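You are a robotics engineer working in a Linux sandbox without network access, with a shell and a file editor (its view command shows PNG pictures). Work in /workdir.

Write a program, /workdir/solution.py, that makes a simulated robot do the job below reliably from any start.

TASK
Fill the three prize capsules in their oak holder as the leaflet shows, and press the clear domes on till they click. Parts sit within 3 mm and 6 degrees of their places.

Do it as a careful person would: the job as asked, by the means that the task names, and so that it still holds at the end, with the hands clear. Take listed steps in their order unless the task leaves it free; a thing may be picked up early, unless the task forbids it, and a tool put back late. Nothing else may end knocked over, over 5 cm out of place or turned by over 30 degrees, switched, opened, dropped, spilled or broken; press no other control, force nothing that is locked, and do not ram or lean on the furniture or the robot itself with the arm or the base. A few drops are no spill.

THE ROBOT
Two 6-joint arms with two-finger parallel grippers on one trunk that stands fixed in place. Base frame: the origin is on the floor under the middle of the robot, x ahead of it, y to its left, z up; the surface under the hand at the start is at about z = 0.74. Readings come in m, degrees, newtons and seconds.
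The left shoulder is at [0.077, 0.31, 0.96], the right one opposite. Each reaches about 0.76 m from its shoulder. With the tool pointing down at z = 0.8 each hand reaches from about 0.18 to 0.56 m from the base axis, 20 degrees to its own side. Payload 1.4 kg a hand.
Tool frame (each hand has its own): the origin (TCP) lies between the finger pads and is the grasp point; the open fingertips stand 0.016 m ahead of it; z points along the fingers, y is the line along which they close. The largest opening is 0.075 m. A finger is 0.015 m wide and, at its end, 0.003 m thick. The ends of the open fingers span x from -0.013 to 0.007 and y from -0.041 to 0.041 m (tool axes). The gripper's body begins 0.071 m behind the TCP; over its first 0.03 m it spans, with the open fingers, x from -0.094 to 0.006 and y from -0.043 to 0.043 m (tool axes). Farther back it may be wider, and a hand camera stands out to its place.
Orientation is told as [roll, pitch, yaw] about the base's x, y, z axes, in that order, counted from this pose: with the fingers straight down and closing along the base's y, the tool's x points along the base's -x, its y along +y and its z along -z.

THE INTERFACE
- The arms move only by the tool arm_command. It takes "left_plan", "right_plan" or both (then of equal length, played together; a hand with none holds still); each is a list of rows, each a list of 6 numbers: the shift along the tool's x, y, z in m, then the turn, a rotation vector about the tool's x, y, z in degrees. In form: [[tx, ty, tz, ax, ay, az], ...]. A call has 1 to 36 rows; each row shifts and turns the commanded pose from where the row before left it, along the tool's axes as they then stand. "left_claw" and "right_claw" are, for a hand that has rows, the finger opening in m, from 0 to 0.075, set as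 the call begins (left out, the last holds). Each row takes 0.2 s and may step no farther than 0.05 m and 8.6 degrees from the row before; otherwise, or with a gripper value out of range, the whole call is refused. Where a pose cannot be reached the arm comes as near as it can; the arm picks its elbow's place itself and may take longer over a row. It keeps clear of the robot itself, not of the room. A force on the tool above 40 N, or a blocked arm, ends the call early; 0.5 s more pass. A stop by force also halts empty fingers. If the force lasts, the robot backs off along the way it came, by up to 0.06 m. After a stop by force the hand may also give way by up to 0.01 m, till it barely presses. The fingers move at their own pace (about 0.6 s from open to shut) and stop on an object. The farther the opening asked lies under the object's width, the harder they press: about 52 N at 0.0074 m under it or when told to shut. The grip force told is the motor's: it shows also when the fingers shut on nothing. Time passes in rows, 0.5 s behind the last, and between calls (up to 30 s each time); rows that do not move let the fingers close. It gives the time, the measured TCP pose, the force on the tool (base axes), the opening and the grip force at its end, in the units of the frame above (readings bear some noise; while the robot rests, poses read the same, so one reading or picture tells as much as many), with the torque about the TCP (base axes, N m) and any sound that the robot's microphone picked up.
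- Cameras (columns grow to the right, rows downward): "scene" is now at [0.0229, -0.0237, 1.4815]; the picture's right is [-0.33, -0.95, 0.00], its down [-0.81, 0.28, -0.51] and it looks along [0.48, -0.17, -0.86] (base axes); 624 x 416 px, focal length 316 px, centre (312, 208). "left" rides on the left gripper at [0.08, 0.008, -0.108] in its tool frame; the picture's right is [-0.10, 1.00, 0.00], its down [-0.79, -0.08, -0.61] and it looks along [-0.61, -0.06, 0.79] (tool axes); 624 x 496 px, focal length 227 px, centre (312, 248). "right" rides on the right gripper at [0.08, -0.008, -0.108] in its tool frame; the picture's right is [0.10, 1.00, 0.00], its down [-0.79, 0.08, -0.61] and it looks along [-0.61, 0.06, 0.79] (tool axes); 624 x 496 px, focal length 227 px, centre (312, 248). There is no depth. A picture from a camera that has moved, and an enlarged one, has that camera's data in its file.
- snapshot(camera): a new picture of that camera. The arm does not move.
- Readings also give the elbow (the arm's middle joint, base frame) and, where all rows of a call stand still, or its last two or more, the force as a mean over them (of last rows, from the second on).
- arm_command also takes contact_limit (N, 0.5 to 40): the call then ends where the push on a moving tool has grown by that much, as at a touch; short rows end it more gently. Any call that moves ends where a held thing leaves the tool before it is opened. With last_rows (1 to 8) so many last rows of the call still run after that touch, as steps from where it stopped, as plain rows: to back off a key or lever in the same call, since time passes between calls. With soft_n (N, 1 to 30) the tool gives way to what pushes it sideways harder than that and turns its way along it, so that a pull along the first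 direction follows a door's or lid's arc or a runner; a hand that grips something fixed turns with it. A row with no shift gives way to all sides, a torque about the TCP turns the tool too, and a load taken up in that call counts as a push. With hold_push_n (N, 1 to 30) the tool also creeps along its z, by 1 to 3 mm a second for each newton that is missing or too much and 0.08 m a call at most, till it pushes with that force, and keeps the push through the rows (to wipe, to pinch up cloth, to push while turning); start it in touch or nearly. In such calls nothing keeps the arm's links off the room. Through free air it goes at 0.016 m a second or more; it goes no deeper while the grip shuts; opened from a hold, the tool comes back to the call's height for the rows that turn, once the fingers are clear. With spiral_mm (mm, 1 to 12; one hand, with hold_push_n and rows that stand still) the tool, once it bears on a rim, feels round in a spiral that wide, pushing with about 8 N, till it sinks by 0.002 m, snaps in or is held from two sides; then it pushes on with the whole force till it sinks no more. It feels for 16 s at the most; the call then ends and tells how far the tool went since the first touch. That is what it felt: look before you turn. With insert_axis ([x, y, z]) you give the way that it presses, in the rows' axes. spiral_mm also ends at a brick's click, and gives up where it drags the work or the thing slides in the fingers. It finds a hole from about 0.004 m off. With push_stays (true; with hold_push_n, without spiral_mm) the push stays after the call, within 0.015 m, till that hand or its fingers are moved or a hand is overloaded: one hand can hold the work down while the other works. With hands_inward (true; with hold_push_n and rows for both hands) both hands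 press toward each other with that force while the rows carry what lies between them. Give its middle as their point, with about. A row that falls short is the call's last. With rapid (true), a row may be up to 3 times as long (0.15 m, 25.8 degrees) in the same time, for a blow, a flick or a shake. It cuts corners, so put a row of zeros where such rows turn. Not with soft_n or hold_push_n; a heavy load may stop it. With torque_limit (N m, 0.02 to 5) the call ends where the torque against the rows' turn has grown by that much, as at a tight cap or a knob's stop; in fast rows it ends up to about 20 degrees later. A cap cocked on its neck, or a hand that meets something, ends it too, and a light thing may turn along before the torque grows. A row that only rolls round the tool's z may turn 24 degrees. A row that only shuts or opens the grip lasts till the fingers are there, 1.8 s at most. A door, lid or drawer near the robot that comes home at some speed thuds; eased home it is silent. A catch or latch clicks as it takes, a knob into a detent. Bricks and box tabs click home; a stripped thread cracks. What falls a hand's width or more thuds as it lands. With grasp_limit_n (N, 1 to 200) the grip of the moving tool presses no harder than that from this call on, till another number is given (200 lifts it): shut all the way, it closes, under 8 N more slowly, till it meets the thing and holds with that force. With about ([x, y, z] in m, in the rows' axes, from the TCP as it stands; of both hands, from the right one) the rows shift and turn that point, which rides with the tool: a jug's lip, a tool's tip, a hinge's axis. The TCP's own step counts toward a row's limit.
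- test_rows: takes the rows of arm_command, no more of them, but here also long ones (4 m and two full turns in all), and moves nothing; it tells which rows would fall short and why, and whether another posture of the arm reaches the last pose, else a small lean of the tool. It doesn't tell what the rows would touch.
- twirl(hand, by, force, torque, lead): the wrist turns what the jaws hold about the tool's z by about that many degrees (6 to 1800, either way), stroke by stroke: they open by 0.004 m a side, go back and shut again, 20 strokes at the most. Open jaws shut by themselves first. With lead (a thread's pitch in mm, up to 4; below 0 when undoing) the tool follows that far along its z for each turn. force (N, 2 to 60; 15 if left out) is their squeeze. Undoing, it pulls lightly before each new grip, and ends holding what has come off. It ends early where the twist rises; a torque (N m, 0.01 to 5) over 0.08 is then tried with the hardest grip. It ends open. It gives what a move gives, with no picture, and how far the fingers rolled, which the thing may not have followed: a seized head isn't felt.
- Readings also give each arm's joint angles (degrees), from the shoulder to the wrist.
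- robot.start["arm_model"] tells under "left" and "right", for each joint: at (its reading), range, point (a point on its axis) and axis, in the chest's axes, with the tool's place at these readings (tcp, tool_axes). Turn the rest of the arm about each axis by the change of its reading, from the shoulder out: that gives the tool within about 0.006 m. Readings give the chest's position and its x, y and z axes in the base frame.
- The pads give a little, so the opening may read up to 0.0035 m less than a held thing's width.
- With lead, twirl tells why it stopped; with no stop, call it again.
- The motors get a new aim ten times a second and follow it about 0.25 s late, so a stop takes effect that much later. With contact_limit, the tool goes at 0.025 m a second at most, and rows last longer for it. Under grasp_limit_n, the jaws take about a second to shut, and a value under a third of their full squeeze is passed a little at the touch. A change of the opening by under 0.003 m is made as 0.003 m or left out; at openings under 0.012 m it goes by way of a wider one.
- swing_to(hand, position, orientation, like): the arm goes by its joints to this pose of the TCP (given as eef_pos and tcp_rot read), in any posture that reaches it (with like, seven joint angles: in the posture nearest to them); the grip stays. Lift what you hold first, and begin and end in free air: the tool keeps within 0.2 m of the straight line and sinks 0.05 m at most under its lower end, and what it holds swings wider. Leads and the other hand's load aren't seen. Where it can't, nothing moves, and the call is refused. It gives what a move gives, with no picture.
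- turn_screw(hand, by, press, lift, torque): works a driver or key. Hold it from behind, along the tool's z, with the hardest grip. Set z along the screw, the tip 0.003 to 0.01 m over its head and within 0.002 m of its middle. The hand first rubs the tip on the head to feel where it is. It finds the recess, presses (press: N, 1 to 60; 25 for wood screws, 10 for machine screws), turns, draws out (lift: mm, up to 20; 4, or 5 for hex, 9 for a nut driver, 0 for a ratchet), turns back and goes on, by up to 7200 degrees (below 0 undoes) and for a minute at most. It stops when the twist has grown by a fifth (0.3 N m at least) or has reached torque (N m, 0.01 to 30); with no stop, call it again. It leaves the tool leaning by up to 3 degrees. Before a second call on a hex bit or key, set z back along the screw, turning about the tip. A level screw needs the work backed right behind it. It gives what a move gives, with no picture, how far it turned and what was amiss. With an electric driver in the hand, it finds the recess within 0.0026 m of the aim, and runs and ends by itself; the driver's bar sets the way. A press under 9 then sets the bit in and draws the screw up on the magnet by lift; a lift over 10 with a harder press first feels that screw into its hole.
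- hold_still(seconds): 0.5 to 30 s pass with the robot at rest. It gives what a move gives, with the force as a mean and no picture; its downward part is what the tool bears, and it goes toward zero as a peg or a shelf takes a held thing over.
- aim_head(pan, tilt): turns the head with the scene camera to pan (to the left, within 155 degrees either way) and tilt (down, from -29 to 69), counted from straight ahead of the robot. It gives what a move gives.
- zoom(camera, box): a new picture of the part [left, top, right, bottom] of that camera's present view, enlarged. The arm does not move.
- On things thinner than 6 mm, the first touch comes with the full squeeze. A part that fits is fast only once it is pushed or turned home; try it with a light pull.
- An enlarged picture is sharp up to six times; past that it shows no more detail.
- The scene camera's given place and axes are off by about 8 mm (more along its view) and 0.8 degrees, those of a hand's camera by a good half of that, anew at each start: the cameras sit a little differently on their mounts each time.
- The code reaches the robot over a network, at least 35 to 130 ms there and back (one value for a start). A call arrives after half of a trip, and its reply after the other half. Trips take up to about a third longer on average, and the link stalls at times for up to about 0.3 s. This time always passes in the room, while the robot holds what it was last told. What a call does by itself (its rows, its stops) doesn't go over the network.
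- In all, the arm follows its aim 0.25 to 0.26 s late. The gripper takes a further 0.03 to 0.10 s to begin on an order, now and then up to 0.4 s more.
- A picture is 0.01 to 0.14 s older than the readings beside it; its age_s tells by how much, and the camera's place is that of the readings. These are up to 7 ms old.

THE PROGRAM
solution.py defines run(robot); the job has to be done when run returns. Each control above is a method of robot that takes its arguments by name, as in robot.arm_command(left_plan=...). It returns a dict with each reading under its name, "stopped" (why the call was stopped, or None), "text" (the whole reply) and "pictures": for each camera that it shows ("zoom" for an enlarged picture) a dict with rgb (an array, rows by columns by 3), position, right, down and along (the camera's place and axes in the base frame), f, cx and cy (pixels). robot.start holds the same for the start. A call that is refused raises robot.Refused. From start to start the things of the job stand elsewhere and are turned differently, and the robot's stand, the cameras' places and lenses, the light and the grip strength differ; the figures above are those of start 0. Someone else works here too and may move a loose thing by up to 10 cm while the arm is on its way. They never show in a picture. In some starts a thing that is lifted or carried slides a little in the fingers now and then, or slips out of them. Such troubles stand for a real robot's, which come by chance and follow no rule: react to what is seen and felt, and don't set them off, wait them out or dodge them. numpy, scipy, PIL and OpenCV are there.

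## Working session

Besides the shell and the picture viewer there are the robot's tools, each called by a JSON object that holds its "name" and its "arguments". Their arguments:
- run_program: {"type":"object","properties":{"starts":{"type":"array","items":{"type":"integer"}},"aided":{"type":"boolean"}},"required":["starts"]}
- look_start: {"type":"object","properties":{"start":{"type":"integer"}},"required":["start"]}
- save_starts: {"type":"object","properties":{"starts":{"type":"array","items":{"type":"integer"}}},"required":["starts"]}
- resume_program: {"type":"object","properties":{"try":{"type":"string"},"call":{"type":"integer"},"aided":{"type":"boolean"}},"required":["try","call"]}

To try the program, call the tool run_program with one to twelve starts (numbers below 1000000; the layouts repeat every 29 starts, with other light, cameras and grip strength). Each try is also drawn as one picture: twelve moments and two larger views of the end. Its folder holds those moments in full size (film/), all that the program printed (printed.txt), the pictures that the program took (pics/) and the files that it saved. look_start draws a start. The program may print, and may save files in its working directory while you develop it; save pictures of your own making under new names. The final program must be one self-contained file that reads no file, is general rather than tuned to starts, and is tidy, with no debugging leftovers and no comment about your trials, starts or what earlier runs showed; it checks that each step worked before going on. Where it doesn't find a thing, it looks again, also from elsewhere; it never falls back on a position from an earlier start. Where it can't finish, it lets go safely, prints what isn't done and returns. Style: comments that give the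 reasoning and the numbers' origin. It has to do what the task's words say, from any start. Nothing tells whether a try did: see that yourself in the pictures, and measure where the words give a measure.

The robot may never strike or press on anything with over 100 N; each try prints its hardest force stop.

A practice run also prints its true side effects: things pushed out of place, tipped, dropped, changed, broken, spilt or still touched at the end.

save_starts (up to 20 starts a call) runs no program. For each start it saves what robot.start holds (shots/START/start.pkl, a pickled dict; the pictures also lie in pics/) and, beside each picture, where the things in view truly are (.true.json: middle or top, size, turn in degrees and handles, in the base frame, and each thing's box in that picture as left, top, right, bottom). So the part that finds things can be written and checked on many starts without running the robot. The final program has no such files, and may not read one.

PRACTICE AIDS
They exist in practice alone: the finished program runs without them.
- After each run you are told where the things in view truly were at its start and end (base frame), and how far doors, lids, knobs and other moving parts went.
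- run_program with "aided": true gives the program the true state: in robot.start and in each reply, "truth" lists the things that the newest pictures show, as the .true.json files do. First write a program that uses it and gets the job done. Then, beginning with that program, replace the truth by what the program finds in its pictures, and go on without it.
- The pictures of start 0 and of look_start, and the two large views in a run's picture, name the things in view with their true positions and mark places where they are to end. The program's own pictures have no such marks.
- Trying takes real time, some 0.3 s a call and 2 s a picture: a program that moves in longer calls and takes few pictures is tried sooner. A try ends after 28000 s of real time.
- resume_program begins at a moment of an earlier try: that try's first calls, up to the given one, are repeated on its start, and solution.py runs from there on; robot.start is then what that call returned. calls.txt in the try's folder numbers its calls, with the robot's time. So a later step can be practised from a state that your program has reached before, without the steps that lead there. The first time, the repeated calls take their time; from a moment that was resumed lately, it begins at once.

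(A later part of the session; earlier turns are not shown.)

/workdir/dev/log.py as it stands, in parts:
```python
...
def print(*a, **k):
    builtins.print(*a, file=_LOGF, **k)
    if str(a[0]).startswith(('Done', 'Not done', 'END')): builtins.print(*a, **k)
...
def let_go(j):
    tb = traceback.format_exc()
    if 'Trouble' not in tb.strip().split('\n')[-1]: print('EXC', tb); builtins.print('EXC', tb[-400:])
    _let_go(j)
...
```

{"name": "run_program", "arguments": {"starts": [101,102,103,104,105,106,107,108,109,110], "aided": true}}

```text
start 101: the program ran to its end; ended at 1310 s after 736 calls; force stops 0; side effects: none; picture: runs/052_start101/film.png
truly, at the start (base frame, m): capsule cup middle [0.418, 0.196, 0.754], turned -124.0 degrees; puffy star charm middle [0.607, -0.213, 0.746], turned 108.0 degrees; capsule cup middle [0.384, 0.095, 0.754], turned 171.0 degrees; puffy heart charm middle [0.523, 0.068, 0.746], turned -78.0 degrees; capsule cup middle [0.379, -0.069, 0.754], turned -128.0 degrees; puffy flower charm middle [0.512, -0.155, 0.746], turned 105.0 degrees; capsule dome middle [0.53, 0.004, 0.754], turned 60.0 degrees; capsule dome middle [0.576, -0.362, 0.754], turned 84.0 degrees; capsule dome middle [0.4, -0.194, 0.754], turned -169.0 degrees; dispenser tube middle [0.505, 0.295, 0.781], turned -90.0 degrees; gumball bead middle [0.425, 0.345, 0.764], turned -90.0 degrees; gumball bead middle [0.425, 0.395, 0.764], turned -90.0 degrees; bead rest middle [0.425, 0.395, 0.747], turned -90.0 degrees; dispenser lid middle [0.505, 0.37, 0.746], turned -90.0 degrees; gumball bead middle [0.425, 0.445, 0.764], turned -90.0 degrees; catch cup middle [0.505, 0.445, 0.749], turned -90.0 degrees
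truly, at the end (base frame, m): capsule cup middle [0.459, -0.005, 0.765], turned -68.0 degrees; puffy star charm middle [0.46, -0.005, 0.76], turned -88.0 degrees; capsule cup middle [0.46, -0.079, 0.765], turned 156.0 degrees; puffy heart charm middle [0.46, -0.079, 0.76], turned -89.0 degrees; capsule cup middle [0.46, -0.155, 0.765], turned 94.0 degrees; puffy flower charm middle [0.46, -0.154, 0.76], turned -89.0 degrees; capsule dome middle [0.46, -0.155, 0.787], turned 70.0 degrees; capsule dome middle [0.459, -0.005, 0.787], turned 126.0 degrees; capsule dome middle [0.46, -0.079, 0.787], turned -149.0 degrees; gumball bead middle [0.425, 0.445, 0.764], turned -90.0 degrees; gumball bead middle [0.425, 0.395, 0.764], turned -90.0 degrees; bead rest middle [0.425, 0.395, 0.747], turned -90.0 degrees; gumball bead middle [0.425, 0.345, 0.764], turned -90.0 degrees; catch cup middle [0.505, 0.445, 0.749], turned -90.0 degrees; dispenser lid middle [0.505, 0.37, 0.746], turned -90.0 degrees; dispenser tube middle [0.505, 0.295, 0.781], turned -90.0 degrees
Done: three capsules are filled and clicked shut.
END calls 736 t 1310.0 cpu 134

start 102: the program ran to its end; ended at 1508 s after 789 calls; force stops 0; side effects: none; picture: runs/052_start102/film.png
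truly, at the start (base frame, m): capsule cup middle [0.576, 0.329, 0.754], turned -6.0 degrees; puffy star charm middle [0.589, -0.329, 0.746], turned -97.0 degrees; capsule cup middle [0.442, -0.022, 0.754], turned 67.0 degrees; puffy heart charm middle [0.63, 0.157, 0.746], turned 94.0 degrees; capsule cup middle [0.527, 0.241, 0.754], turned -115.0 degrees; puffy flower charm middle [0.622, 0.107, 0.746], turned 170.0 degrees; capsule dome middle [0.561, 0.162, 0.754], turned 164.0 degrees; capsule dome middle [0.603, -0.22, 0.754], turned 160.0 degrees; capsule dome middle [0.51, -0.132, 0.754], turned -20.0 degrees; gumball bead middle [0.475, 0.445, 0.764], turned -90.0 degrees; dispenser tube middle [0.555, 0.395, 0.781], turned -90.0 degrees; gumball bead middle [0.475, 0.495, 0.764], turned -90.0 degrees
truly, at the end (base frame, m): capsule cup middle [0.51, 0.095, 0.765], turned -71.0 degrees; puffy star charm middle [0.512, 0.093, 0.76], turned -90.0 degrees; capsule cup middle [0.51, 0.02, 0.765], turned -173.0 degrees; puffy heart charm middle [0.51, 0.02, 0.76], turned -90.0 degrees; capsule cup middle [0.51, -0.055, 0.765], turned -59.0 degrees; puffy flower charm middle [0.51, -0.054, 0.76], turned -90.0 degrees; capsule dome middle [0.51, 0.095, 0.787], turned 136.0 degrees; capsule dome middle [0.51, 0.02, 0.787], turned -174.0 degrees; capsule dome middle [0.51, -0.055, 0.787], turned -62.0 degrees; gumball bead middle [0.475, 0.495, 0.764], turned -90.0 degrees; gumball bead middle [0.475, 0.545, 0.764], turned -90.0 degrees; gumball bead middle [0.475, 0.445, 0.764], turned -90.0 degrees; bead rest middle [0.475, 0.495, 0.747], turned -90.0 degrees; dispenser tube middle [0.555, 0.395, 0.781], turned -90.0 degrees; dispenser lid middle [0.555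, 0.47, 0.746], turned -90.0 degrees; catch cup middle [0.555, 0.545, 0.749], turned -90.0 degrees
Done: three capsules are filled and clicked shut.
END calls 789 t 1508.0 cpu 155

start 103: the program ran to its end; ended at 1336 s after 763 calls; force stops 0; side effects: none; picture: runs/052_start103/film.png
truly, at the start (base frame, m): capsule cup middle [0.289, 0.154, 0.754], turned 98.0 degrees; puffy star charm middle [0.588, -0.201, 0.746], turned -142.0 degrees; capsule cup middle [0.456, 0.245, 0.754], turned -107.0 degrees; puffy heart charm middle [0.404, 0.1, 0.746], turned 19.0 degrees; capsule cup middle [0.535, 0.235, 0.754], turned -140.0 degrees; puffy flower charm middle [0.573, 0.141, 0.746], turned 50.0 degrees; capsule dome middle [0.555, -0.112, 0.754], turned 96.0 degrees; capsule dome middle [0.621, 0.078, 0.754], turned -62.0 degrees; capsule dome middle [0.382, -0.232, 0.754], turned 73.0 degrees; dispenser tube middle [0.505, 0.395, 0.781], turned -90.0 degrees; puffy butterfly charm middle [0.551, -0.01, 0.746], turned -78.0 degrees; gumball bead middle [0.425, 0.445, 0.764], turned -90.0 degrees; gumball bead middle [0.425, 0.495, 0.764], turned -90.0 degrees; bead rest middle [0.425, 0.495, 0.747], turned -90.0 degrees; dispenser lid middle [0.505, 0.47, 0.746], turned -90.0 degrees
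truly, at the end (base frame, m): capsule cup middle [0.46, 0.094, 0.765], turned 78.0 degrees; puffy star charm middle [0.461, 0.095, 0.76], turned -91.0 degrees; capsule cup middle [0.459, 0.019, 0.765], turned -149.0 degrees; puffy heart charm middle [0.458, 0.021, 0.76], turned -94.0 degrees; capsule cup middle [0.46, -0.054, 0.765], turned 177.0 degrees; puffy flower charm middle [0.46, -0.054, 0.76], turned -89.0 degrees; capsule dome middle [0.46, 0.094, 0.787], turned 121.0 degrees; capsule dome middle [0.621, 0.078, 0.754], turned -62.0 degrees; capsule dome middle [0.459, 0.019, 0.787], turned 101.0 degrees; gumball bead middle [0.425, 0.545, 0.764], turned -90.0 degrees; gumball bead middle [0.425, 0.495, 0.764], turned -90.0 degrees; gumball bead middle [0.425, 0.445, 0.764], turned -90.0 degrees; bead rest middle [0.425, 0.495, 0.747], turned -90.0 degrees; dispenser tube middle [0.505, 0.395, 0.781], turned -90.0 degrees; catch cup middle [0.505, 0.545, 0.749], turned -90.0 degrees; dispenser lid middle [0.505, 0.47, 0.746], turned -90.0 degrees
^^^^^^^^^^^^^^^^^^^^^^^^^^^^^^^^^^^^^^
  File "solution.py", line 1783, in way_home
    cup = Thing(self.cup_at(seat), self.see_cup(view, seat))
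                                   ~~~~~~~~~~~~^^^^^^^^^^^^
  File "solution.py", line 1814, in see_cup
    cup = self.cup_at(seat).seated
          ^^^^^^^^^^^^^^^^^^^^^^^^
AttributeError: 'Shape' object has no attribute 'seated'

EXC ~~~~~~~~~~^^^^^^^^^^^^^^^^^^^^^^^^^^^^^^^^^^^^^^^^^^^^^^^^^^^^
  File "solution.py", line 1783, in way_home
    cup = Thing(self.cup_at(seat), self.see_cup(view, seat))
                                   ~~~~~~~~~~~~^^^^^^^^^^^^
  File "solution.py", line 1814, in see_cup
    cup = self.cup_at(seat).seated
          ^^^^^^^^^^^^^^^^^^^^^^^^
AttributeError: 'Shape' object has no attribute 'seated'

EXC ~~~~~~~~~~^^^^^^^^^^^^^^^^^^^^^^^^^^^^^^^^^^^^^^^^^^^^^^^^^^^^
  File "solution.py", line 1783, in way_home
    cup = Thing(self.cup_at(seat), self.see_cup(view, seat))
                                   ~~~~~~~~~~~~^^^^^^^^^^^^
  File "solution.py", line 1814, in see_cup
    cup = self.cup_at(seat).seated
          ^^^^^^^^^^^^^^^^^^^^^^^^
AttributeError: 'Shape' object has no attribute 'seated'

EXC ~~~~~~~~~~^^^^^^^^^^^^^^^^^^^^^^^^^^^^^^^^^^^^^^^^^^^^^^^^^^^^
  File "solution.py", line 1783, in way_home
    cup = Thing(self.cup_at(seat), self.see_cup(view, seat))
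                                   ~~~~~~~~~~~~^^^^^^^^^^^^
  File "solution.py", line 1814, in see_cup
    cup = self.cup_at(seat).seated
          ^^^^^^^^^^^^^^^^^^^^^^^^
AttributeError: 'Shape' object has no attribute 'seated'

EXC ~~~~~~~~~~^^^^^^^^^^^^^^^^^^^^^^^^^^^^^^^^^^^^^^^^^^^^^^^^^^^^
  File "solution.py", line 1783, in way_home
    cup = Thing(self.cup_at(seat), self.see_cup(view, seat))
                                   ~~~~~~~~~~~~^^^^^^^^^^^^
  File "solution.py", line 1814, in see_cup
    cup = self.cup_at(seat).seated
          ^^^^^^^^^^^^^^^^^^^^^^^^
AttributeError: 'Shape' object has no attribute 'seated'

EXC ~~~~~~~~~~^^^^^^^^^^^^^^^^^^^^^^^^^^^^^^^^^^^^^^^^^^^^^^^^^^^^
  File "solution.py", line 1783, in way_home
    cup = Thing(self.cup_at(seat), self.see_cup(view, seat))
                                   ~~~~~~~~~~~~^^^^^^^^^^^^
  File "solution.py", line 1814, in see_cup
    cup = self.cup_at(seat).seated
          ^^^^^^^^^^^^^^^^^^^^^^^^
AttributeError: 'Shape' object has no attribute 'seated'

Not done: a dome clicked on the blue cup, and what comes after it.
END calls 763 t 1333.9 cpu 137

start 104: the program ran to its end; ended at 1346 s after 753 calls; force stops 0; side effects: none; picture: runs/052_start104/film.png
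truly, at the start (base frame, m): capsule cup middle [0.56, 0.232, 0.754], turned -35.0 degrees; capsule cup middle [0.433, 0.169, 0.754], turned 47.0 degrees; puffy heart charm middle [0.628, 0.11, 0.746], turned 164.0 degrees; capsule cup middle [0.469, 0.297, 0.754], turned -47.0 degrees; puffy flower charm middle [0.563, 0.082, 0.746], turned -107.0 degrees; capsule dome middle [0.439, -0.148, 0.754], turned -76.0 degrees; capsule dome middle [0.513, -0.135, 0.754], turned 109.0 degrees; capsule dome middle [0.617, -0.306, 0.754], turned 154.0 degrees; puffy butterfly charm middle [0.601, -0.01, 0.746], turned -78.0 degrees; dispenser tube middle [0.555, 0.395, 0.781], turned -90.0 degrees; gumball bead middle [0.475, 0.445, 0.764], turned -90.0 degrees; gumball bead middle [0.475, 0.495, 0.764], turned -90.0 degrees; bead rest middle [0.475, 0.495, 0.747], turned -90.0 degrees
truly, at the end (base frame, m): capsule cup middle [0.51, 0.095, 0.765], turned -44.0 degrees; puffy star charm middle [0.51, 0.095, 0.76], turned -90.0 degrees; capsule cup middle [0.51, 0.019, 0.765], turned 108.0 degrees; puffy heart charm middle [0.51, 0.019, 0.76], turned -89.0 degrees; capsule cup middle [0.51, -0.055, 0.765], turned -43.0 degrees; puffy flower charm middle [0.509, -0.054, 0.76], turned -88.0 degrees; capsule dome middle [0.51, 0.095, 0.787], turned -48.0 degrees; capsule dome middle [0.513, -0.135, 0.754], turned 109.0 degrees; capsule dome middle [0.51, 0.019, 0.787], turned -169.0 degrees; gumball bead middle [0.475, 0.495, 0.764], turned -90.0 degrees; gumball bead middle [0.475, 0.545, 0.764], turned -90.0 degrees; gumball bead middle [0.475, 0.445, 0.764], turned -90.0 degrees; bead rest middle [0.475, 0.495, 0.747], turned -90.0 degrees; dispenser tube middle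 [0.555, 0.395, 0.781], turned -90.0 degrees; catch cup middle [0.555, 0.545, 0.749], turned -90.0 degrees; dispenser lid middle [0.555, 0.47, 0.746], turned -90.0 degrees
^^^^^^^^^^^^^^^^^^^^^^^^^^^^^^^^^^^^^^
  File "solution.py", line 1783, in way_home
    cup = Thing(self.cup_at(seat), self.see_cup(view, seat))
                                   ~~~~~~~~~~~~^^^^^^^^^^^^
  File "solution.py", line 1814, in see_cup
    cup = self.cup_at(seat).seated
          ^^^^^^^^^^^^^^^^^^^^^^^^
AttributeError: 'Shape' object has no attribute 'seated'

EXC ~~~~~~~~~~^^^^^^^^^^^^^^^^^^^^^^^^^^^^^^^^^^^^^^^^^^^^^^^^^^^^
  File "solution.py", line 1783, in way_home
    cup = Thing(self.cup_at(seat), self.see_cup(view, seat))
                                   ~~~~~~~~~~~~^^^^^^^^^^^^
  File "solution.py", line 1814, in see_cup
    cup = self.cup_at(seat).seated
          ^^^^^^^^^^^^^^^^^^^^^^^^
AttributeError: 'Shape' object has no attribute 'seated'

EXC ~~~~~~~~~~^^^^^^^^^^^^^^^^^^^^^^^^^^^^^^^^^^^^^^^^^^^^^^^^^^^^
  File "solution.py", line 1783, in way_home
    cup = Thing(self.cup_at(seat), self.see_cup(view, seat))
                                   ~~~~~~~~~~~~^^^^^^^^^^^^
  File "solution.py", line 1814, in see_cup
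    cup = self.cup_at(seat).seated
          ^^^^^^^^^^^^^^^^^^^^^^^^
AttributeError: 'Shape' object has no attribute 'seated'

EXC ~~~~~~~~~~^^^^^^^^^^^^^^^^^^^^^^^^^^^^^^^^^^^^^^^^^^^^^^^^^^^^
  File "solution.py", line 1783, in way_home
    cup = Thing(self.cup_at(seat), self.see_cup(view, seat))
                                   ~~~~~~~~~~~~^^^^^^^^^^^^
  File "solution.py", line 1814, in see_cup
    cup = self.cup_at(seat).seated
          ^^^^^^^^^^^^^^^^^^^^^^^^
AttributeError: 'Shape' object has no attribute 'seated'

EXC ~~~~~~~~~~^^^^^^^^^^^^^^^^^^^^^^^^^^^^^^^^^^^^^^^^^^^^^^^^^^^^
  File "solution.py", line 1783, in way_home
    cup = Thing(self.cup_at(seat), self.see_cup(view, seat))
                                   ~~~~~~~~~~~~^^^^^^^^^^^^
  File "solution.py", line 1814, in see_cup
    cup = self.cup_at(seat).seated
          ^^^^^^^^^^^^^^^^^^^^^^^^
AttributeError: 'Shape' object has no attribute 'seated'

EXC ~~~~~~~~~~^^^^^^^^^^^^^^^^^^^^^^^^^^^^^^^^^^^^^^^^^^^^^^^^^^^^
  File "solution.py", line 1783, in way_home
    cup = Thing(self.cup_at(seat), self.see_cup(view, seat))
                                   ~~~~~~~~~~~~^^^^^^^^^^^^
  File "solution.py", line 1814, in see_cup
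    cup = self.cup_at(seat).seated
          ^^^^^^^^^^^^^^^^^^^^^^^^
AttributeError: 'Shape' object has no attribute 'seated'

Not done: a dome clicked on the blue cup, and what comes after it.
END calls 753 t 1343.3 cpu 142

start 105: the program ran to its end; ended at 1443 s after 764 calls; force stops 0; side effects: none; picture: runs/052_start105/film.png
truly, at the start (base frame, m): capsule cup middle [0.594, 0.215, 0.754], turned 18.0 degrees; puffy star charm middle [0.35, -0.204, 0.746], turned 96.0 degrees; capsule cup middle [0.538, -0.132, 0.754], turned -162.0 degrees; puffy heart charm middle [0.515, -0.063, 0.746], turned -146.0 degrees; capsule cup middle [0.497, 0.167, 0.754], turned 11.0 degrees; capsule dome middle [0.543, 0.076, 0.754], turned 97.0 degrees; capsule dome middle [0.386, -0.01, 0.754], turned 148.0 degrees; capsule dome middle [0.454, -0.222, 0.754], turned 142.0 degrees; dispenser tube middle [0.505, 0.395, 0.781], turned -90.0 degrees; gumball bead middle [0.425, 0.445, 0.764], turned -90.0 degrees; puffy butterfly charm middle [0.551, -0.01, 0.746], turned -78.0 degrees; gumball bead middle [0.425, 0.495, 0.764], turned -90.0 degrees; bead rest middle [0.425, 0.495, 0.747], turned -90.0 degrees; dispenser lid middle [0.505, 0.47, 0.746], turned -90.0 degrees; gumball bead middle [0.425, 0.545, 0.764], turned -90.0 degrees; catch cup middle [0.505, 0.545, 0.749], turned -90.0 degrees
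truly, at the end (base frame, m): capsule cup middle [0.461, 0.095, 0.765], turned 53.0 degrees; puffy star charm middle [0.462, 0.094, 0.76], turned -90.0 degrees; capsule cup middle [0.461, 0.02, 0.765], turned -144.0 degrees; puffy heart charm middle [0.461, 0.021, 0.76], turned -90.0 degrees; capsule cup middle [0.46, -0.055, 0.765], turned 41.0 degrees; puffy flower charm middle [0.46, -0.055, 0.76], turned -90.0 degrees; capsule dome middle [0.46, -0.055, 0.787], turned 80.0 degrees; capsule dome middle [0.461, 0.095, 0.787], turned 157.0 degrees; capsule dome middle [0.461, 0.02, 0.787], turned 173.0 degrees; gumball bead middle [0.425, 0.545, 0.764], turned -90.0 degrees; gumball bead middle [0.425, 0.495, 0.764], turned -90.0 degrees; gumball bead middle [0.425, 0.445, 0.764], turned -90.0 degrees; bead rest middle [0.425, 0.495, 0.747], turned -90.0 degrees; catch cup middle [0.505, 0.545, 0.749], turned -90.0 degrees; dispenser tube middle [0.505, 0.395, 0.781], turned -90.0 degrees; dispenser lid middle [0.505, 0.47, 0.746], turned -90.0 degrees
Done: three capsules are filled and clicked shut.
END calls 764 t 1443.2 cpu 136

start 106: the program ran to its end; ended at 536 s after 253 calls; force stops 0; side effects: none; picture: runs/052_start106/film.png
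truly, at the start (base frame, m): capsule cup middle [0.549, 0.165, 0.754], turned 165.0 degrees; puffy star charm middle [0.371, -0.087, 0.746], turned -75.0 degrees; capsule cup middle [0.323, 0.068, 0.754], turned 99.0 degrees; puffy heart charm middle [0.513, 0.101, 0.746], turned 107.0 degrees; capsule cup middle [0.528, -0.076, 0.754], turned 120.0 degrees; puffy flower charm middle [0.587, 0.069, 0.746], turned 91.0 degrees; capsule dome middle [0.296, -0.083, 0.754], turned 141.0 degrees; capsule dome middle [0.586, -0.269, 0.754], turned 178.0 degrees; capsule dome middle [0.56, -0.184, 0.754], turned 63.0 degrees; dispenser tube middle [0.505, 0.395, 0.781], turned -90.0 degrees; gumball bead middle [0.425, 0.445, 0.764], turned -90.0 degrees; puffy butterfly charm middle [0.551, -0.01, 0.746], turned -78.0 degrees; gumball bead middle [0.425, 0.495, 0.764], turned -90.0 degrees; bead rest middle [0.425, 0.495, 0.747], turned -90.0 degrees; dispenser lid middle [0.505, 0.47, 0.746], turned -90.0 degrees; gumball bead middle [0.425, 0.545, 0.764], turned -90.0 degrees
truly, at the end (base frame, m): capsule cup middle [0.461, 0.094, 0.765], turned 153.0 degrees; puffy star charm middle [0.371, -0.087, 0.746], turned -75.0 degrees; capsule cup middle [0.237, 0.018, 0.754], turned 99.0 degrees; puffy heart charm middle [0.53, 0.101, 0.746], turned 107.0 degrees; capsule cup middle [0.528, -0.076, 0.754], turned 120.0 degrees; puffy flower charm middle [0.587, 0.069, 0.746], turned 91.0 degrees; capsule dome middle [0.296, -0.083, 0.754], turned 141.0 degrees; capsule dome middle [0.586, -0.269, 0.754], turned 178.0 degrees; capsule dome middle [0.56, -0.184, 0.754], turned 63.0 degrees; gumball bead middle [0.425, 0.495, 0.764], turned -90.0 degrees; gumball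 bead middle [0.425, 0.545, 0.764], turned -90.0 degrees; gumball bead middle [0.425, 0.445, 0.764], turned -90.0 degrees; bead rest middle [0.425, 0.495, 0.747], turned -90.0 degrees; dispenser tube middle [0.505, 0.395, 0.781], turned -90.0 degrees; dispenser lid middle [0.505, 0.47, 0.746], turned -90.0 degrees; catch cup middle [0.505, 0.545, 0.749], turned -90.0 degrees
Not done: the green cup in its hole, and what comes after it.
END calls 253 t 536.1 cpu 77

start 107: the program ran to its end; ended at 1031 s after 557 calls; force stops 0; side effects: none; picture: runs/052_start107/film.png
truly, at the start (base frame, m): capsule cup middle [0.471, 0.274, 0.754], turned 102.0 degrees; puffy star charm middle [0.56, 0.185, 0.746], turned -26.0 degrees; capsule cup middle [0.391, 0.23, 0.754], turned -76.0 degrees; puffy heart charm middle [0.512, 0.331, 0.746], turned -80.0 degrees; capsule cup middle [0.371, 0.064, 0.754], turned -58.0 degrees; puffy flower charm middle [0.62, 0.348, 0.746], turned -141.0 degrees; capsule dome middle [0.546, -0.019, 0.754], turned -56.0 degrees; capsule dome middle [0.55, -0.14, 0.754], turned 110.0 degrees; capsule dome middle [0.627, 0.199, 0.754], turned -61.0 degrees; puffy butterfly charm middle [0.551, 0.09, 0.746], turned -78.0 degrees; dispenser tube middle [0.505, 0.495, 0.781], turned -90.0 degrees; gumball bead middle [0.425, 0.545, 0.764], turned -90.0 degrees; gumball bead middle [0.425, 0.595, 0.764], turned -90.0 degrees
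truly, at the end (base frame, m): capsule cup middle [0.459, 0.194, 0.765], turned 152.0 degrees; puffy star charm middle [0.46, 0.194, 0.76], turned -91.0 degrees; capsule cup middle [0.46, 0.119, 0.765], turned -91.0 degrees; puffy heart charm middle [0.461, 0.119, 0.76], turned -90.0 degrees; capsule cup middle [0.46, 0.044, 0.765], turned -52.0 degrees; puffy flower charm middle [0.461, 0.045, 0.76], turned -92.0 degrees; capsule dome middle [0.46, 0.119, 0.787], turned -43.0 degrees; capsule dome middle [0.46, 0.044, 0.787], turned 130.0 degrees; capsule dome middle [0.459, 0.194, 0.787], turned -77.0 degrees; gumball bead middle [0.425, 0.545, 0.764], turned -90.0 degrees; gumball bead middle [0.425, 0.595, 0.764], turned -90.0 degrees; bead rest middle [0.425, 0.595, 0.747], turned -90.0 degrees; gumball bead middle [0.425, 0.645, 0.764], turned -90.0 degrees; dispenser tube middle [0.505, 0.495, 0.781], turned -90.0 degrees; dispenser lid middle [0.505, 0.57, 0.746], turned -90.0 degrees; catch cup middle [0.505, 0.645, 0.749], turned -90.0 degrees
Done: three capsules are filled and clicked shut.
END calls 557 t 1030.8 cpu 112

start 108: the program ran to its end; ended at 1438 s after 780 calls; force stops 0; side effects: none; picture: runs/052_start108/film.png
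truly, at the start (base frame, m): capsule cup middle [0.545, 0.053, 0.754], turned -8.0 degrees; puffy star charm middle [0.505, -0.24, 0.746], turned -14.0 degrees; capsule cup middle [0.532, 0.146, 0.754], turned -133.0 degrees; puffy heart charm middle [0.603, 0.009, 0.746], turned 55.0 degrees; capsule cup middle [0.336, -0.026, 0.754], turned 122.0 degrees; puffy flower charm middle [0.574, 0.322, 0.746], turned 140.0 degrees; capsule dome middle [0.565, -0.102, 0.754], turned -1.0 degrees; capsule dome middle [0.316, -0.115, 0.754], turned -135.0 degrees; capsule dome middle [0.487, -0.155, 0.754], turned -107.0 degrees; puffy butterfly charm middle [0.551, -0.01, 0.746], turned -78.0 degrees; dispenser tube middle [0.505, 0.395, 0.781], turned -90.0 degrees; gumball bead middle [0.425, 0.445, 0.764], turned -90.0 degrees
truly, at the end (base frame, m): capsule cup middle [0.461, 0.094, 0.765], turned -35.0 degrees; puffy star charm middle [0.462, 0.094, 0.76], turned -88.0 degrees; capsule cup middle [0.46, 0.019, 0.765], turned 143.0 degrees; puffy heart charm middle [0.459, 0.019, 0.76], turned -90.0 degrees; capsule cup middle [0.46, -0.055, 0.765], turned -132.0 degrees; puffy flower charm middle [0.46, -0.054, 0.76], turned -91.0 degrees; capsule dome middle [0.565, -0.102, 0.754], turned -1.0 degrees; capsule dome middle [0.461, 0.094, 0.787], turned -106.0 degrees; capsule dome middle [0.46, 0.019, 0.787], turned -88.0 degrees; gumball bead middle [0.425, 0.545, 0.764], turned -90.0 degrees; gumball bead middle [0.425, 0.495, 0.764], turned -90.0 degrees; gumball bead middle [0.425, 0.445, 0.764], turned -90.0 degrees; bead rest middle [0.425, 0.495, 0.747], turned -90.0 degrees; dispenser tube middle [0.505, 0.395, 0.781], turned -90.0 degrees; catch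 cup middle [0.505, 0.545, 0.749], turned -90.0 degrees; dispenser lid middle [0.505, 0.47, 0.746], turned -90.0 degrees
^^^^^^^^^^^^^^^^^^^^^^^^^^^^^^^^^^^^^^
  File "solution.py", line 1783, in way_home
    cup = Thing(self.cup_at(seat), self.see_cup(view, seat))
                                   ~~~~~~~~~~~~^^^^^^^^^^^^
  File "solution.py", line 1814, in see_cup
    cup = self.cup_at(seat).seated
          ^^^^^^^^^^^^^^^^^^^^^^^^
AttributeError: 'Shape' object has no attribute 'seated'

EXC ~~~~~~~~~~^^^^^^^^^^^^^^^^^^^^^^^^^^^^^^^^^^^^^^^^^^^^^^^^^^^^
  File "solution.py", line 1783, in way_home
    cup = Thing(self.cup_at(seat), self.see_cup(view, seat))
                                   ~~~~~~~~~~~~^^^^^^^^^^^^
  File "solution.py", line 1814, in see_cup
    cup = self.cup_at(seat).seated
          ^^^^^^^^^^^^^^^^^^^^^^^^
AttributeError: 'Shape' object has no attribute 'seated'

EXC ~~~~~~~~~~^^^^^^^^^^^^^^^^^^^^^^^^^^^^^^^^^^^^^^^^^^^^^^^^^^^^
  File "solution.py", line 1783, in way_home
    cup = Thing(self.cup_at(seat), self.see_cup(view, seat))
                                   ~~~~~~~~~~~~^^^^^^^^^^^^
  File "solution.py", line 1814, in see_cup
    cup = self.cup_at(seat).seated
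          ^^^^^^^^^^^^^^^^^^^^^^^^
AttributeError: 'Shape' object has no attribute 'seated'

EXC ~~~~~~~~~~^^^^^^^^^^^^^^^^^^^^^^^^^^^^^^^^^^^^^^^^^^^^^^^^^^^^
  File "solution.py", line 1783, in way_home
    cup = Thing(self.cup_at(seat), self.see_cup(view, seat))
                                   ~~~~~~~~~~~~^^^^^^^^^^^^
  File "solution.py", line 1814, in see_cup
    cup = self.cup_at(seat).seated
          ^^^^^^^^^^^^^^^^^^^^^^^^
AttributeError: 'Shape' object has no attribute 'seated'

EXC ~~~~~~~~~~^^^^^^^^^^^^^^^^^^^^^^^^^^^^^^^^^^^^^^^^^^^^^^^^^^^^
  File "solution.py", line 1783, in way_home
    cup = Thing(self.cup_at(seat), self.see_cup(view, seat))
                                   ~~~~~~~~~~~~^^^^^^^^^^^^
  File "solution.py", line 1814, in see_cup
    cup = self.cup_at(seat).seated
          ^^^^^^^^^^^^^^^^^^^^^^^^
AttributeError: 'Shape' object has no attribute 'seated'

EXC ~~~~~~~~~~^^^^^^^^^^^^^^^^^^^^^^^^^^^^^^^^^^^^^^^^^^^^^^^^^^^^
  File "solution.py", line 1783, in way_home
    cup = Thing(self.cup_at(seat), self.see_cup(view, seat))
                                   ~~~~~~~~~~~~^^^^^^^^^^^^
  File "solution.py", line 1814, in see_cup
    cup = self.cup_at(seat).seated
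          ^^^^^^^^^^^^^^^^^^^^^^^^
AttributeError: 'Shape' object has no attribute 'seated'

Not done: a dome clicked on the blue cup, and what comes after it.
END calls 780 t 1433.0 cpu 138

start 109: the program ran to its end; ended at 1518 s after 842 calls; force stops 0; side effects: none; picture: runs/052_start109/film.png
truly, at the start (base frame, m): capsule cup middle [0.616, -0.007, 0.754], turned 144.0 degrees; puffy star charm middle [0.378, -0.113, 0.746], turned 82.0 degrees; capsule cup middle [0.585, 0.315, 0.754], turned 63.0 degrees; puffy heart charm middle [0.41, 0.068, 0.746], turned -58.0 degrees; capsule cup middle [0.448, 0.223, 0.754], turned 9.0 degrees; puffy flower charm middle [0.521, 0.111, 0.746], turned 1.0 degrees; capsule dome middle [0.547, -0.324, 0.754], turned -46.0 degrees; capsule dome middle [0.482, -0.158, 0.754], turned -6.0 degrees; capsule dome middle [0.606, -0.173, 0.754], turned -25.0 degrees; gumball bead middle [0.425, 0.495, 0.764], turned -90.0 degrees; gumball bead middle [0.425, 0.445, 0.764], turned -90.0 degrees; gumball bead middle [0.425, 0.545, 0.764], turned -90.0 degrees; bead rest middle [0.425, 0.495, 0.747], turned -90.0 degrees; dispenser tube middle [0.505, 0.395, 0.781], turned -90.0 degrees; dispenser lid middle [0.505, 0.47, 0.746], turned -90.0 degrees; catch cup middle [0.505, 0.545, 0.749], turned -90.0 degrees
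truly, at the end (base frame, m): capsule cup middle [0.461, 0.095, 0.765], turned -127.0 degrees; capsule cup middle [0.46, 0.019, 0.765], turned 25.0 degrees; puffy heart charm middle [0.46, 0.019, 0.76], turned -89.0 degrees; capsule cup middle [0.46, -0.055, 0.765], turned -10.0 degrees; puffy flower charm middle [0.459, -0.054, 0.76], turned -89.0 degrees; capsule dome middle [0.461, 0.095, 0.787], turned 0.0 degrees; capsule dome middle [0.46, 0.019, 0.787], turned 16.0 degrees; capsule dome middle [0.46, -0.055, 0.787], turned 15.0 degrees; gumball bead middle [0.425, 0.545, 0.764], turned -90.0 degrees; gumball bead middle [0.425, 0.495, 0.764], turned -90.0 degrees; gumball bead middle [0.425, 0.445, 0.764], turned -90.0 degrees; bead rest middle [0.425, 0.495, 0.747], turned -90.0 degrees; dispenser tube middle [0.505, 0.395, 0.781], turned -90.0 degrees; catch cup middle [0.505, 0.545, 0.749], turned -90.0 degrees; dispenser lid middle [0.505, 0.47, 0.746], turned -90.0 degrees
Done: three capsules are filled and clicked shut.
END calls 842 t 1518.0 cpu 153

start 110: the program ran to its end; ended at 1372 s after 734 calls; force stops 0; side effects: none; picture: runs/052_start110/film.png
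truly, at the start (base frame, m): capsule cup middle [0.546, 0.274, 0.754], turned -63.0 degrees; puffy star charm middle [0.655, -0.207, 0.746], turned 99.0 degrees; capsule cup middle [0.395, 0.252, 0.754], turned -146.0 degrees; puffy heart charm middle [0.61, 0.1, 0.746], turned -13.0 degrees; capsule cup middle [0.393, 0.047, 0.754], turned 153.0 degrees; puffy flower charm middle [0.565, 0.132, 0.746], turned -7.0 degrees; capsule dome middle [0.668, -0.006, 0.754], turned 129.0 degrees; capsule dome middle [0.469, -0.087, 0.754], turned 94.0 degrees; capsule dome middle [0.565, -0.134, 0.754], turned -173.0 degrees; puffy butterfly charm middle [0.601, 0.04, 0.746], turned -78.0 degrees; dispenser tube middle [0.555, 0.445, 0.781], turned -90.0 degrees; gumball bead middle [0.475, 0.495, 0.764], turned -90.0 degrees; gumball bead middle [0.475, 0.545, 0.764], turned -90.0 degrees; bead rest middle [0.475, 0.545, 0.747], turned -90.0 degrees; dispenser lid middle [0.555, 0.52, 0.746], turned -90.0 degrees
truly, at the end (base frame, m): capsule cup middle [0.51, 0.144, 0.765], turned -70.0 degrees; puffy star charm middle [0.511, 0.144, 0.76], turned -89.0 degrees; capsule cup middle [0.51, 0.069, 0.765], turned -165.0 degrees; puffy heart charm middle [0.511, 0.07, 0.76], turned -88.0 degrees; capsule cup middle [0.511, -0.005, 0.765], turned 133.0 degrees; puffy flower charm middle [0.51, -0.004, 0.76], turned -90.0 degrees; capsule dome middle [0.668, -0.006, 0.754], turned 129.0 degrees; capsule dome middle [0.51, 0.144, 0.787], turned 145.0 degrees; capsule dome middle [0.51, 0.069, 0.787], turned -150.0 degrees; gumball bead middle [0.475, 0.545, 0.764], turned -90.0 degrees; gumball bead middle [0.475, 0.495, 0.764], turned -90.0 degrees; gumball bead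 middle [0.475, 0.595, 0.764], turned -90.0 degrees; bead rest middle [0.475, 0.545, 0.747], turned -90.0 degrees; dispenser tube middle [0.555, 0.445, 0.781], turned -90.0 degrees; dispenser lid middle [0.555, 0.52, 0.746], turned -90.0 degrees; catch cup middle [0.555, 0.595, 0.749], turned -90.0 degrees
^^^^^^^^^^^^^^^^^^^^^^^^^^^^^^^^^^^^^^
  File "solution.py", line 1783, in way_home
    cup = Thing(self.cup_at(seat), self.see_cup(view, seat))
                                   ~~~~~~~~~~~~^^^^^^^^^^^^
  File "solution.py", line 1814, in see_cup
    cup = self.cup_at(seat).seated
          ^^^^^^^^^^^^^^^^^^^^^^^^
AttributeError: 'Shape' object has no attribute 'seated'

EXC ~~~~~~~~~~^^^^^^^^^^^^^^^^^^^^^^^^^^^^^^^^^^^^^^^^^^^^^^^^^^^^
  File "solution.py", line 1783, in way_home
    cup = Thing(self.cup_at(seat), self.see_cup(view, seat))
                                   ~~~~~~~~~~~~^^^^^^^^^^^^
  File "solution.py", line 1814, in see_cup
    cup = self.cup_at(seat).seated
          ^^^^^^^^^^^^^^^^^^^^^^^^
AttributeError: 'Shape' object has no attribute 'seated'

EXC ~~~~~~~~~~^^^^^^^^^^^^^^^^^^^^^^^^^^^^^^^^^^^^^^^^^^^^^^^^^^^^
  File "solution.py", line 1783, in way_home
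    cup = Thing(self.cup_at(seat), self.see_cup(view, seat))
                                   ~~~~~~~~~~~~^^^^^^^^^^^^
  File "solution.py", line 1814, in see_cup
    cup = self.cup_at(seat).seated
          ^^^^^^^^^^^^^^^^^^^^^^^^
AttributeError: 'Shape' object has no attribute 'seated'

EXC ~~~~~~~~~~^^^^^^^^^^^^^^^^^^^^^^^^^^^^^^^^^^^^^^^^^^^^^^^^^^^^
  File "solution.py", line 1783, in way_home
    cup = Thing(self.cup_at(seat), self.see_cup(view, seat))
                                   ~~~~~~~~~~~~^^^^^^^^^^^^
  File "solution.py", line 1814, in see_cup
    cup = self.cup_at(seat).seated
          ^^^^^^^^^^^^^^^^^^^^^^^^
AttributeError: 'Shape' object has no attribute 'seated'

EXC ~~~~~~~~~~^^^^^^^^^^^^^^^^^^^^^^^^^^^^^^^^^^^^^^^^^^^^^^^^^^^^
  File "solution.py", line 1783, in way_home
    cup = Thing(self.cup_at(seat), self.see_cup(view, seat))
                                   ~~~~~~~~~~~~^^^^^^^^^^^^
  File "solution.py", line 1814, in see_cup
    cup = self.cup_at(seat).seated
          ^^^^^^^^^^^^^^^^^^^^^^^^
AttributeError: 'Shape' object has no attribute 'seated'

EXC ~~~~~~~~~~^^^^^^^^^^^^^^^^^^^^^^^^^^^^^^^^^^^^^^^^^^^^^^^^^^^^
  File "solution.py", line 1783, in way_home
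    cup = Thing(self.cup_at(seat), self.see_cup(view, seat))
                                   ~~~~~~~~~~~~^^^^^^^^^^^^
  File "solution.py", line 1814, in see_cup
    cup = self.cup_at(seat).seated
          ^^^^^^^^^^^^^^^^^^^^^^^^
AttributeError: 'Shape' object has no attribute 'seated'

Not done: a dome clicked on the blue cup, and what comes after it.
END calls 734 t 1368.4 cpu 142
```

```bash
cd /workdir && sed -i "s/print('EXC', tb); builtins.print('EXC', tb\[-400:\])/print('EXC', tb); builtins.print('EXC', tb[-120:]) if not STATE.get('exc') else 0; STATE['exc'] = 1/" dev/log.py && for r in runs/052_*; do echo == $r; grep -B3 "still_home ->" $r/log.txt | grep -E "charm_in|still_home|loop|filled -> False" | cut -c1-110 | paste -s | sed -E 's/\s+/ /g; s/still_home -> /\n/g' | cut -c1-200 | head -4; done
```

```text
== runs/052_start101
 loop [10. 6. 0. 0. -5.] [141] charm_in head: rel cup [-0.3 -0.2] yaw 2.0 TRUTH [0.461, -0.004, 0.76] yaw 1 tilt 0 cup [0.46, -0.004 
True loop [6.] [153] charm_in head: rel cup [0.2 0.6] yaw 1.0 TRUTH [0.46, -0.079, 0.76] yaw 1 tilt 0 cup [0.46, -0.079, 0 
True loop [10. -0. 0. 0. -7.] [165] charm_in head: rel cup [0.2 0.3] yaw 0.0 TRUTH [0.461, -0.154, 0.76] yaw 1 tilt 0 cup [0.461, -0.155, 
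True
== runs/052_start102
 loop [ 6. -2. 0. 0. 0.] [151] charm_in head: rel cup [-0.3 -0.9] yaw 0.0 TRUTH [0.512, 0.094, 0.76] yaw 0 tilt 0 cup [0.511, 0.094, 
True loop [11.] [163] charm_in head: rel cup [-0.3 0.1] yaw 1.0 TRUTH [0.51, 0.02, 0.76] yaw 1 tilt 0 cup [0.51, 0.02, 0.7 
True loop [ 2. 1. 0. 0. -7.] [175] charm_in head: rel cup [-0.3 -0.3] yaw 1.0 TRUTH [0.509, -0.053, 0.76] yaw 0 tilt 0 cup [0.51, -0.054 
True
== runs/052_start103
 loop [27. 7. 0. 0. -0.] [131] charm_in head: rel cup [-0.1 0.5] yaw -1.0 TRUTH [0.46, 0.095, 0.76] yaw -1 tilt 0 cup [0.459, 0.095 
True loop [26. 7. 0. 0. 1.] [134] charm_in head: rel cup [-0.1 0.5] yaw -1.0 TRUTH [0.46, 0.095, 0.76] yaw -1 tilt 0 cup [0.459, 0.095 
True loop [16.] [146] charm_in head: rel cup [0.5 1.8] yaw -4.0 TRUTH [0.461, 0.021, 0.76] yaw -4 tilt 0 cup [0.461, 0.019, 
True loop [ 8. 11. 0. 0. -3.] [158] charm_in head: rel cup [-0.3 -0. ] yaw 73.0 TRUTH [0.46, -0.054, 0.76] yaw 1 tilt 0 cup [0.46, -0.054 
== runs/052_start104
 loop [15. 2. 0. 0. 9.] [121] charm_in head: rel cup [-0.6 -0.2] yaw 2.0 TRUTH [0.51, 0.094, 0.76] yaw 0 tilt 0 cup [0.51, 0.094, 0 
True loop [14. 1. 0. 0. 9.] [130] charm_in head: rel cup [-0.6 -0.2] yaw 2.0 TRUTH [0.51, 0.094, 0.76] yaw 0 tilt 0 cup [0.51, 0.094, 0 
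True loop [8.] [142] charm_in head: rel cup [-0.1 -0.3] yaw 0.0 TRUTH [0.51, 0.019, 0.76] yaw 0 tilt 0 cup [0.51, 0.019, 0 
True loop [ -0. -1. 0. 0. -11.] [154] charm_in head: rel cup [-0.6 -0.5] yaw 148.0 TRUTH [0.509, -0.054, 0.76] yaw 2 tilt 0 cup [0.51, -0.0 
== runs/052_start105
 loop [12. 0. 0. 0. -0.] [133] charm_in head: rel cup [ 0.3 -1.5] yaw 0.0 TRUTH [0.462, 0.094, 0.76] yaw 0 tilt 0 cup [0.461, 0.095, 
True loop [10.] [145] charm_in head: rel cup [1.1 0.6] yaw -2.0 TRUTH [0.461, 0.021, 0.76] yaw -1 tilt 0 cup [0.46, 0.021, 
True loop [12. 7. 0. 0. -7.] [157] charm_in head: rel cup [ 0.8 -0.4] yaw -1.0 TRUTH [0.461, -0.054, 0.76] yaw 0 tilt 0 cup [0.461, -0.0 
True
== runs/052_start106

== runs/052_start107
 loop [48. -2. 0. 0. -0.] [107] charm_in head: rel cup [-0.7 -0.8] yaw -1.0 TRUTH [0.461, 0.195, 0.76] yaw -1 tilt 0 cup [0.461, 0.19 
True loop [15.] [119] charm_in head: rel cup [ 0.3 -0.5] yaw 0.0 TRUTH [0.46, 0.12, 0.76] yaw 0 tilt 0 cup [0.46, 0.12, 0.7 
True loop [30. -1. 0. 0. -1.] [131] charm_in head: rel cup [ 0.8 -0.3] yaw -2.0 TRUTH [0.461, 0.045, 0.76] yaw -1 tilt 0 cup [0.461, 0.04 
True
== runs/052_start108
 loop [27. 4. 0. 0. -1.] [145] charm_in head: rel cup [-0.4 0. ] yaw 0.0 TRUTH [0.46, 0.095, 0.76] yaw 1 tilt 0 cup [0.459, 0.094, 
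True loop [15.] [157] charm_in head: rel cup [-0.6 -0.2] yaw 0.0 TRUTH [0.458, 0.02, 0.76] yaw 0 tilt 0 cup [0.459, 0.02, 0 
True loop [14. 15. 0. 0. -1.] [169] charm_in head: rel cup [ 0.8 -0.5] yaw 71.0 TRUTH [0.46, -0.054, 0.76] yaw -1 tilt 0 cup [0.46, -0.05 
False
== runs/052_start109
 loop [24. 4. 0. 0. 1.] [154] charm_in head: rel cup [ 0.8 -0. ] yaw 0.0 TRUTH [0.463, 0.095, 0.76] yaw -1 tilt 0 cup [0.461, 0.095 
True loop [14.] [166] charm_in head: rel cup [-0.3 -0.5] yaw 0.0 TRUTH [0.46, 0.02, 0.76] yaw 1 tilt 0 cup [0.461, 0.02, 0. 
True loop [ 6. 3. 0. 0. -5.] [178] charm_in head: rel cup [-0.4 0.1] yaw 1.0 TRUTH [0.46, -0.054, 0.76] yaw 0 tilt 0 cup [0.46, -0.055, 
True
== runs/052_start110
 loop [44. 7. 0. 0. 0.] [115] charm_in head: rel cup [ 0. -0.9] yaw 2.0 TRUTH [0.511, 0.145, 0.76] yaw 1 tilt 0 cup [0.51, 0.145, 
True loop [43. 6. 0. 0. -0.] [124] charm_in head: rel cup [ 0. -0.9] yaw 2.0 TRUTH [0.511, 0.145, 0.76] yaw 1 tilt 0 cup [0.51, 0.145, 
True loop [42. 6. 0. 0. 0.] [137] charm_in head: rel cup [ 0. -0.9] yaw 2.0 TRUTH [0.511, 0.145, 0.76] yaw 1 tilt 0 cup [0.51, 0.145, 
True loop [44. 5. 0. 0. 0.] [146] charm_in head: rel cup [ 0. -0.9] yaw 2.0 TRUTH [0.511, 0.145, 0.76] yaw 1 tilt 0 cup [0.51, 0.145, 
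```

```bash
cd /workdir && cut -c1-200 runs/052_start106/log.txt | sed -n '/== clear_sh/,$p' | grep -v "settle -> True\|in_place" | head -36
```

```text
achieve == clear_shielded   (call 47, t 86, cpu 13)
   survey -> pink(544,177) blue(524,-64) green(318,80) star(365,-75) heart(508,113) flower(583,82) dome(582,-257) dome(554,-173) tube(500,408) dome(289,-73)
   [13] clear_shielded/g/close_up star sup 0.89 vis 1.00 off [ -0.5  -0.1   0.    0.    0.  -39.2] at [365.2 -75.5 740. ] yaw 14.8
   loop [ 26. -10.   5. -11. -11.]
   close_up -> yaw 14.8 TRUTH [0.371, -0.087, 0.746] yaw 15 tilt 0
   [14] clear_shielded/g/close_up heart sup 0.95 vis 0.54 off [ -0.4  -0.2  -0.    0.   -0.  178.3] at [508.1 112.9 740. ] yaw -163.7
   loop [0.]
   close_up -> yaw -163.7 TRUTH [0.513, 0.101, 0.746] yaw 197 tilt 0
slide [25.  0.] heart  (call 52, t 94, cpu 18)
   [15] slide/hover/sight heart sup 0.93 vis 0.46 off [-2.9  0.2  2.4 -0.3  0.2 -0.4] at [505.2 113.1 742.4] yaw -164.1
   survey -> pink(544,177) blue(524,-64) green(318,79) star(365,-75) heart(524,113) flower(583,82) dome(582,-257) dome(554,-172) tube(499,406) dome(290,-72)
   [16] clear_shielded/g/close_up star sup 0.91 vis 1.00 off [ -0.4   0.    0.    0.    0.  -39.2] at [365.2 -75.5 740. ] yaw 14.8
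   loop [ 15. -10.   7.  -9.  -9.]
   close_up -> yaw 14.8 TRUTH [0.371, -0.087, 0.746] yaw 15 tilt 0
   [17] clear_shielded/g/close_up heart sup 0.77 vis 1.00 off [  0.4  -0.3  -0.   -0.   -0.  177.2] at [525.  112.8 740. ] yaw -164.8
   loop [10.]
   close_up -> yaw -164.8 TRUTH [0.53, 0.101, 0.746] yaw 197 tilt 0
   [18] clear_shielded/g/close_up flower sup 0.97 vis 1.00 off [ -1.7  -0.4   0.   -0.   -0.  -34.9] at [582.2  82.  740. ] yaw 37.1
   loop [ -2. -11.  27.  -9.  -9.]
   close_up -> yaw -178.9 TRUTH [0.587, 0.069, 0.746] yaw 181 tilt 0
achieve == fit_cup pink cup   (call 74, t 140, cpu 26)
   survey -> pink(544,177) blue(524,-64) green(318,79) star(365,-75) heart(524,113) flower(583,82) dome(582,-257) dome(555,-172) tube(500,408) dome(290,-72)
carry pink cup at [544.3 177.1 740. ] put_cup left cost 0.9 lean 20 goal [455.1 106.3] yaw -12  (call 77, t 140, cpu 29)
   [20] reach_for/hover/sight pink cup sup 0.77 vis 1.00 off [-0.7 -1.   1.2  0.4  0.2 -0. ] at [543.6 176.1 741.2] yaw 0.0
   close -> width 43.2
   [21] bring/held/in_hand pink cup sup 0.87 vis 0.91 off [2.2 0.1 1.5 0.1 0.1 0. ] at [2.2 0.1 1.5] yaw 14.2
   [22] bring/held/in_hand pink cup sup 0.87 vis 0.91 off [ 2.2  0.   1.5  0.  10.2  0. ] at [2.2 0.  1.5] yaw 14.2
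   [23] bring/held/in_hand pink cup sup 0.87 vis 0.91 off [ 2.3 -0.   1.3 -0.1 -9.8  0. ] at [ 2.3 -0.   1.3] yaw 14.2
   [24] carry/put_cup/see_holder holder sup 0.95 vis 0.94 off [-0.5 -1.2  0.  -0.   0.  -0.2] at [454.7  30.2 740. ] yaw -0.2
   [25] carry/put_cup/in_hand pink cup sup 0.87 vis 0.91 off [ 2.4 -0.1  1.3 -0.1  0.3 -0. ] at [ 2.4 -0.1  1.3] yaw 14.2
   [26] carry/put_cup/in_hand pink cup sup 0.42 vis 0.94 off [-0.1  0.9  3.   0.4 -2.   0. ] at [-0.1  0.9  3. ] yaw 14.5
   [27] carry/put_cup/in_hand pink cup sup 0.86 vis 0.91 off [ 2.4 -0.1  1.2 -0.1 -9.7 -0. ] at [ 2.4 -0.1  1.2] yaw 14.2
   [28] carry/put_cup/sight holder sup 0.82 vis 0.53 off [-0.2 -0.7  0.   0.   0.  -0.1] at [455.   30.7 740. ] yaw -0.1
achieve == fit_cup green cup   (call 102, t 201, cpu 35)
   survey -> blue(524,-64) green(318,79) star(365,-75) heart(525,112) flower(583,82) dome(582,-257) dome(554,-173) tube(499,407) dome(289,-73)
carry green cup at [318.3  79.1 740. ] put_cup right cost 0.9 lean 20 goal [455.2  31.3] yaw -16  (call 105, t 201, cpu 38)
```

```bash
cd /workdir && cut -c1-180 runs/052_start106/log.txt | sed -n '/== fit_cup green/,$p' | grep -v "settle -> True\|in_place" | sed -n 3,10p; for r in runs/052_*; do echo == $r $(grep -E "Trying|!! call" $r/log.txt | grep -v "snap\|seated" | cut -c1-100 | uniq -c | head -5); done; export OMP_NUM_THREADS=1; python3 - <<'E'
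import glob
from PIL import Image
P=sorted(glob.glob('/workdir/runs/052_start106/pics/*.png')); print(P[-12:])
E
```

```text
carry green cup at [318.3  79.1 740. ] put_cup right cost 0.9 lean 20 goal [455.2  31.3] yaw -16  (call 105, t 201, cpu 38)
   [31] reach_for/hover/sight green cup sup 0.06 vis 1.00 off [-3.8 11.5  2.2 -0.1 -0.2  0. ] at [314.5  90.5 742.2] yaw 0.0
Trying again: the green cup isn't where the head saw it
   survey -> blue(524,-64) green(237,29) star(365,-75) heart(525,112) flower(583,82) dome(582,-257) dome(554,-173) tube(500,408) dome(290,-72)
carry green cup at [237.1  29.6 740. ] put_cup right cost 1.1 lean 20 goal [455.2  31.3] yaw -22  (call 115, t 226, cpu 42)
   [33] reach_for/hover/sight green cup sup 0.79 vis 1.00 off [-5.9  2.9  0.9  0.4  0.5  0. ] at [231.2  32.5 740.9] yaw 0.0
   settle -> False n 3 miss [  0.7   3.2 -30.8   0.4  -0.2   0.1] F [0.4, -0.1, 0.1]
Trying again: something is in the fingers' way at the green cup
== runs/052_start101
== runs/052_start102 1 Trying again: the pink cup isn't where the head saw it
== runs/052_start103 1 Trying again: the dome isn't where the head saw it
== runs/052_start104 1 Trying again: the dome isn't in the hand as it should be
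== runs/052_start105
== runs/052_start106 1 Trying again: the green cup isn't where the head saw it 11 Trying again: something is in the fingers' way at the green cup
== runs/052_start107
== runs/052_start108
== runs/052_start109 1 Trying again: the pink cup doesn't go into its hole
== runs/052_start110 4 Trying again: the dome isn't in the hand as it should be
['/workdir/runs/052_start106/pics/250_zoom.png', '/workdir/runs/052_start106/pics/251_zoom.png', '/workdir/runs/052_start106/pics/252_zoom.png', '/workdir/runs/052_start106/pics/256_zoom.png', '/workdir/runs/052_start106/pics/263_zoom.png', '/workdir/runs/052_start106/pics/264_zoom.png', '/workdir/runs/052_start106/pics/265_zoom.png', '/workdir/runs/052_start106/pics/269_zoom.png', '/workdir/runs/052_start106/pics/277_zoom.png', '/workdir/runs/052_start106/pics/278_zoom.png', '/workdir/runs/052_start106/pics/279_zoom.png', '/workdir/runs/052_start106/pics/283_zoom.png']
```

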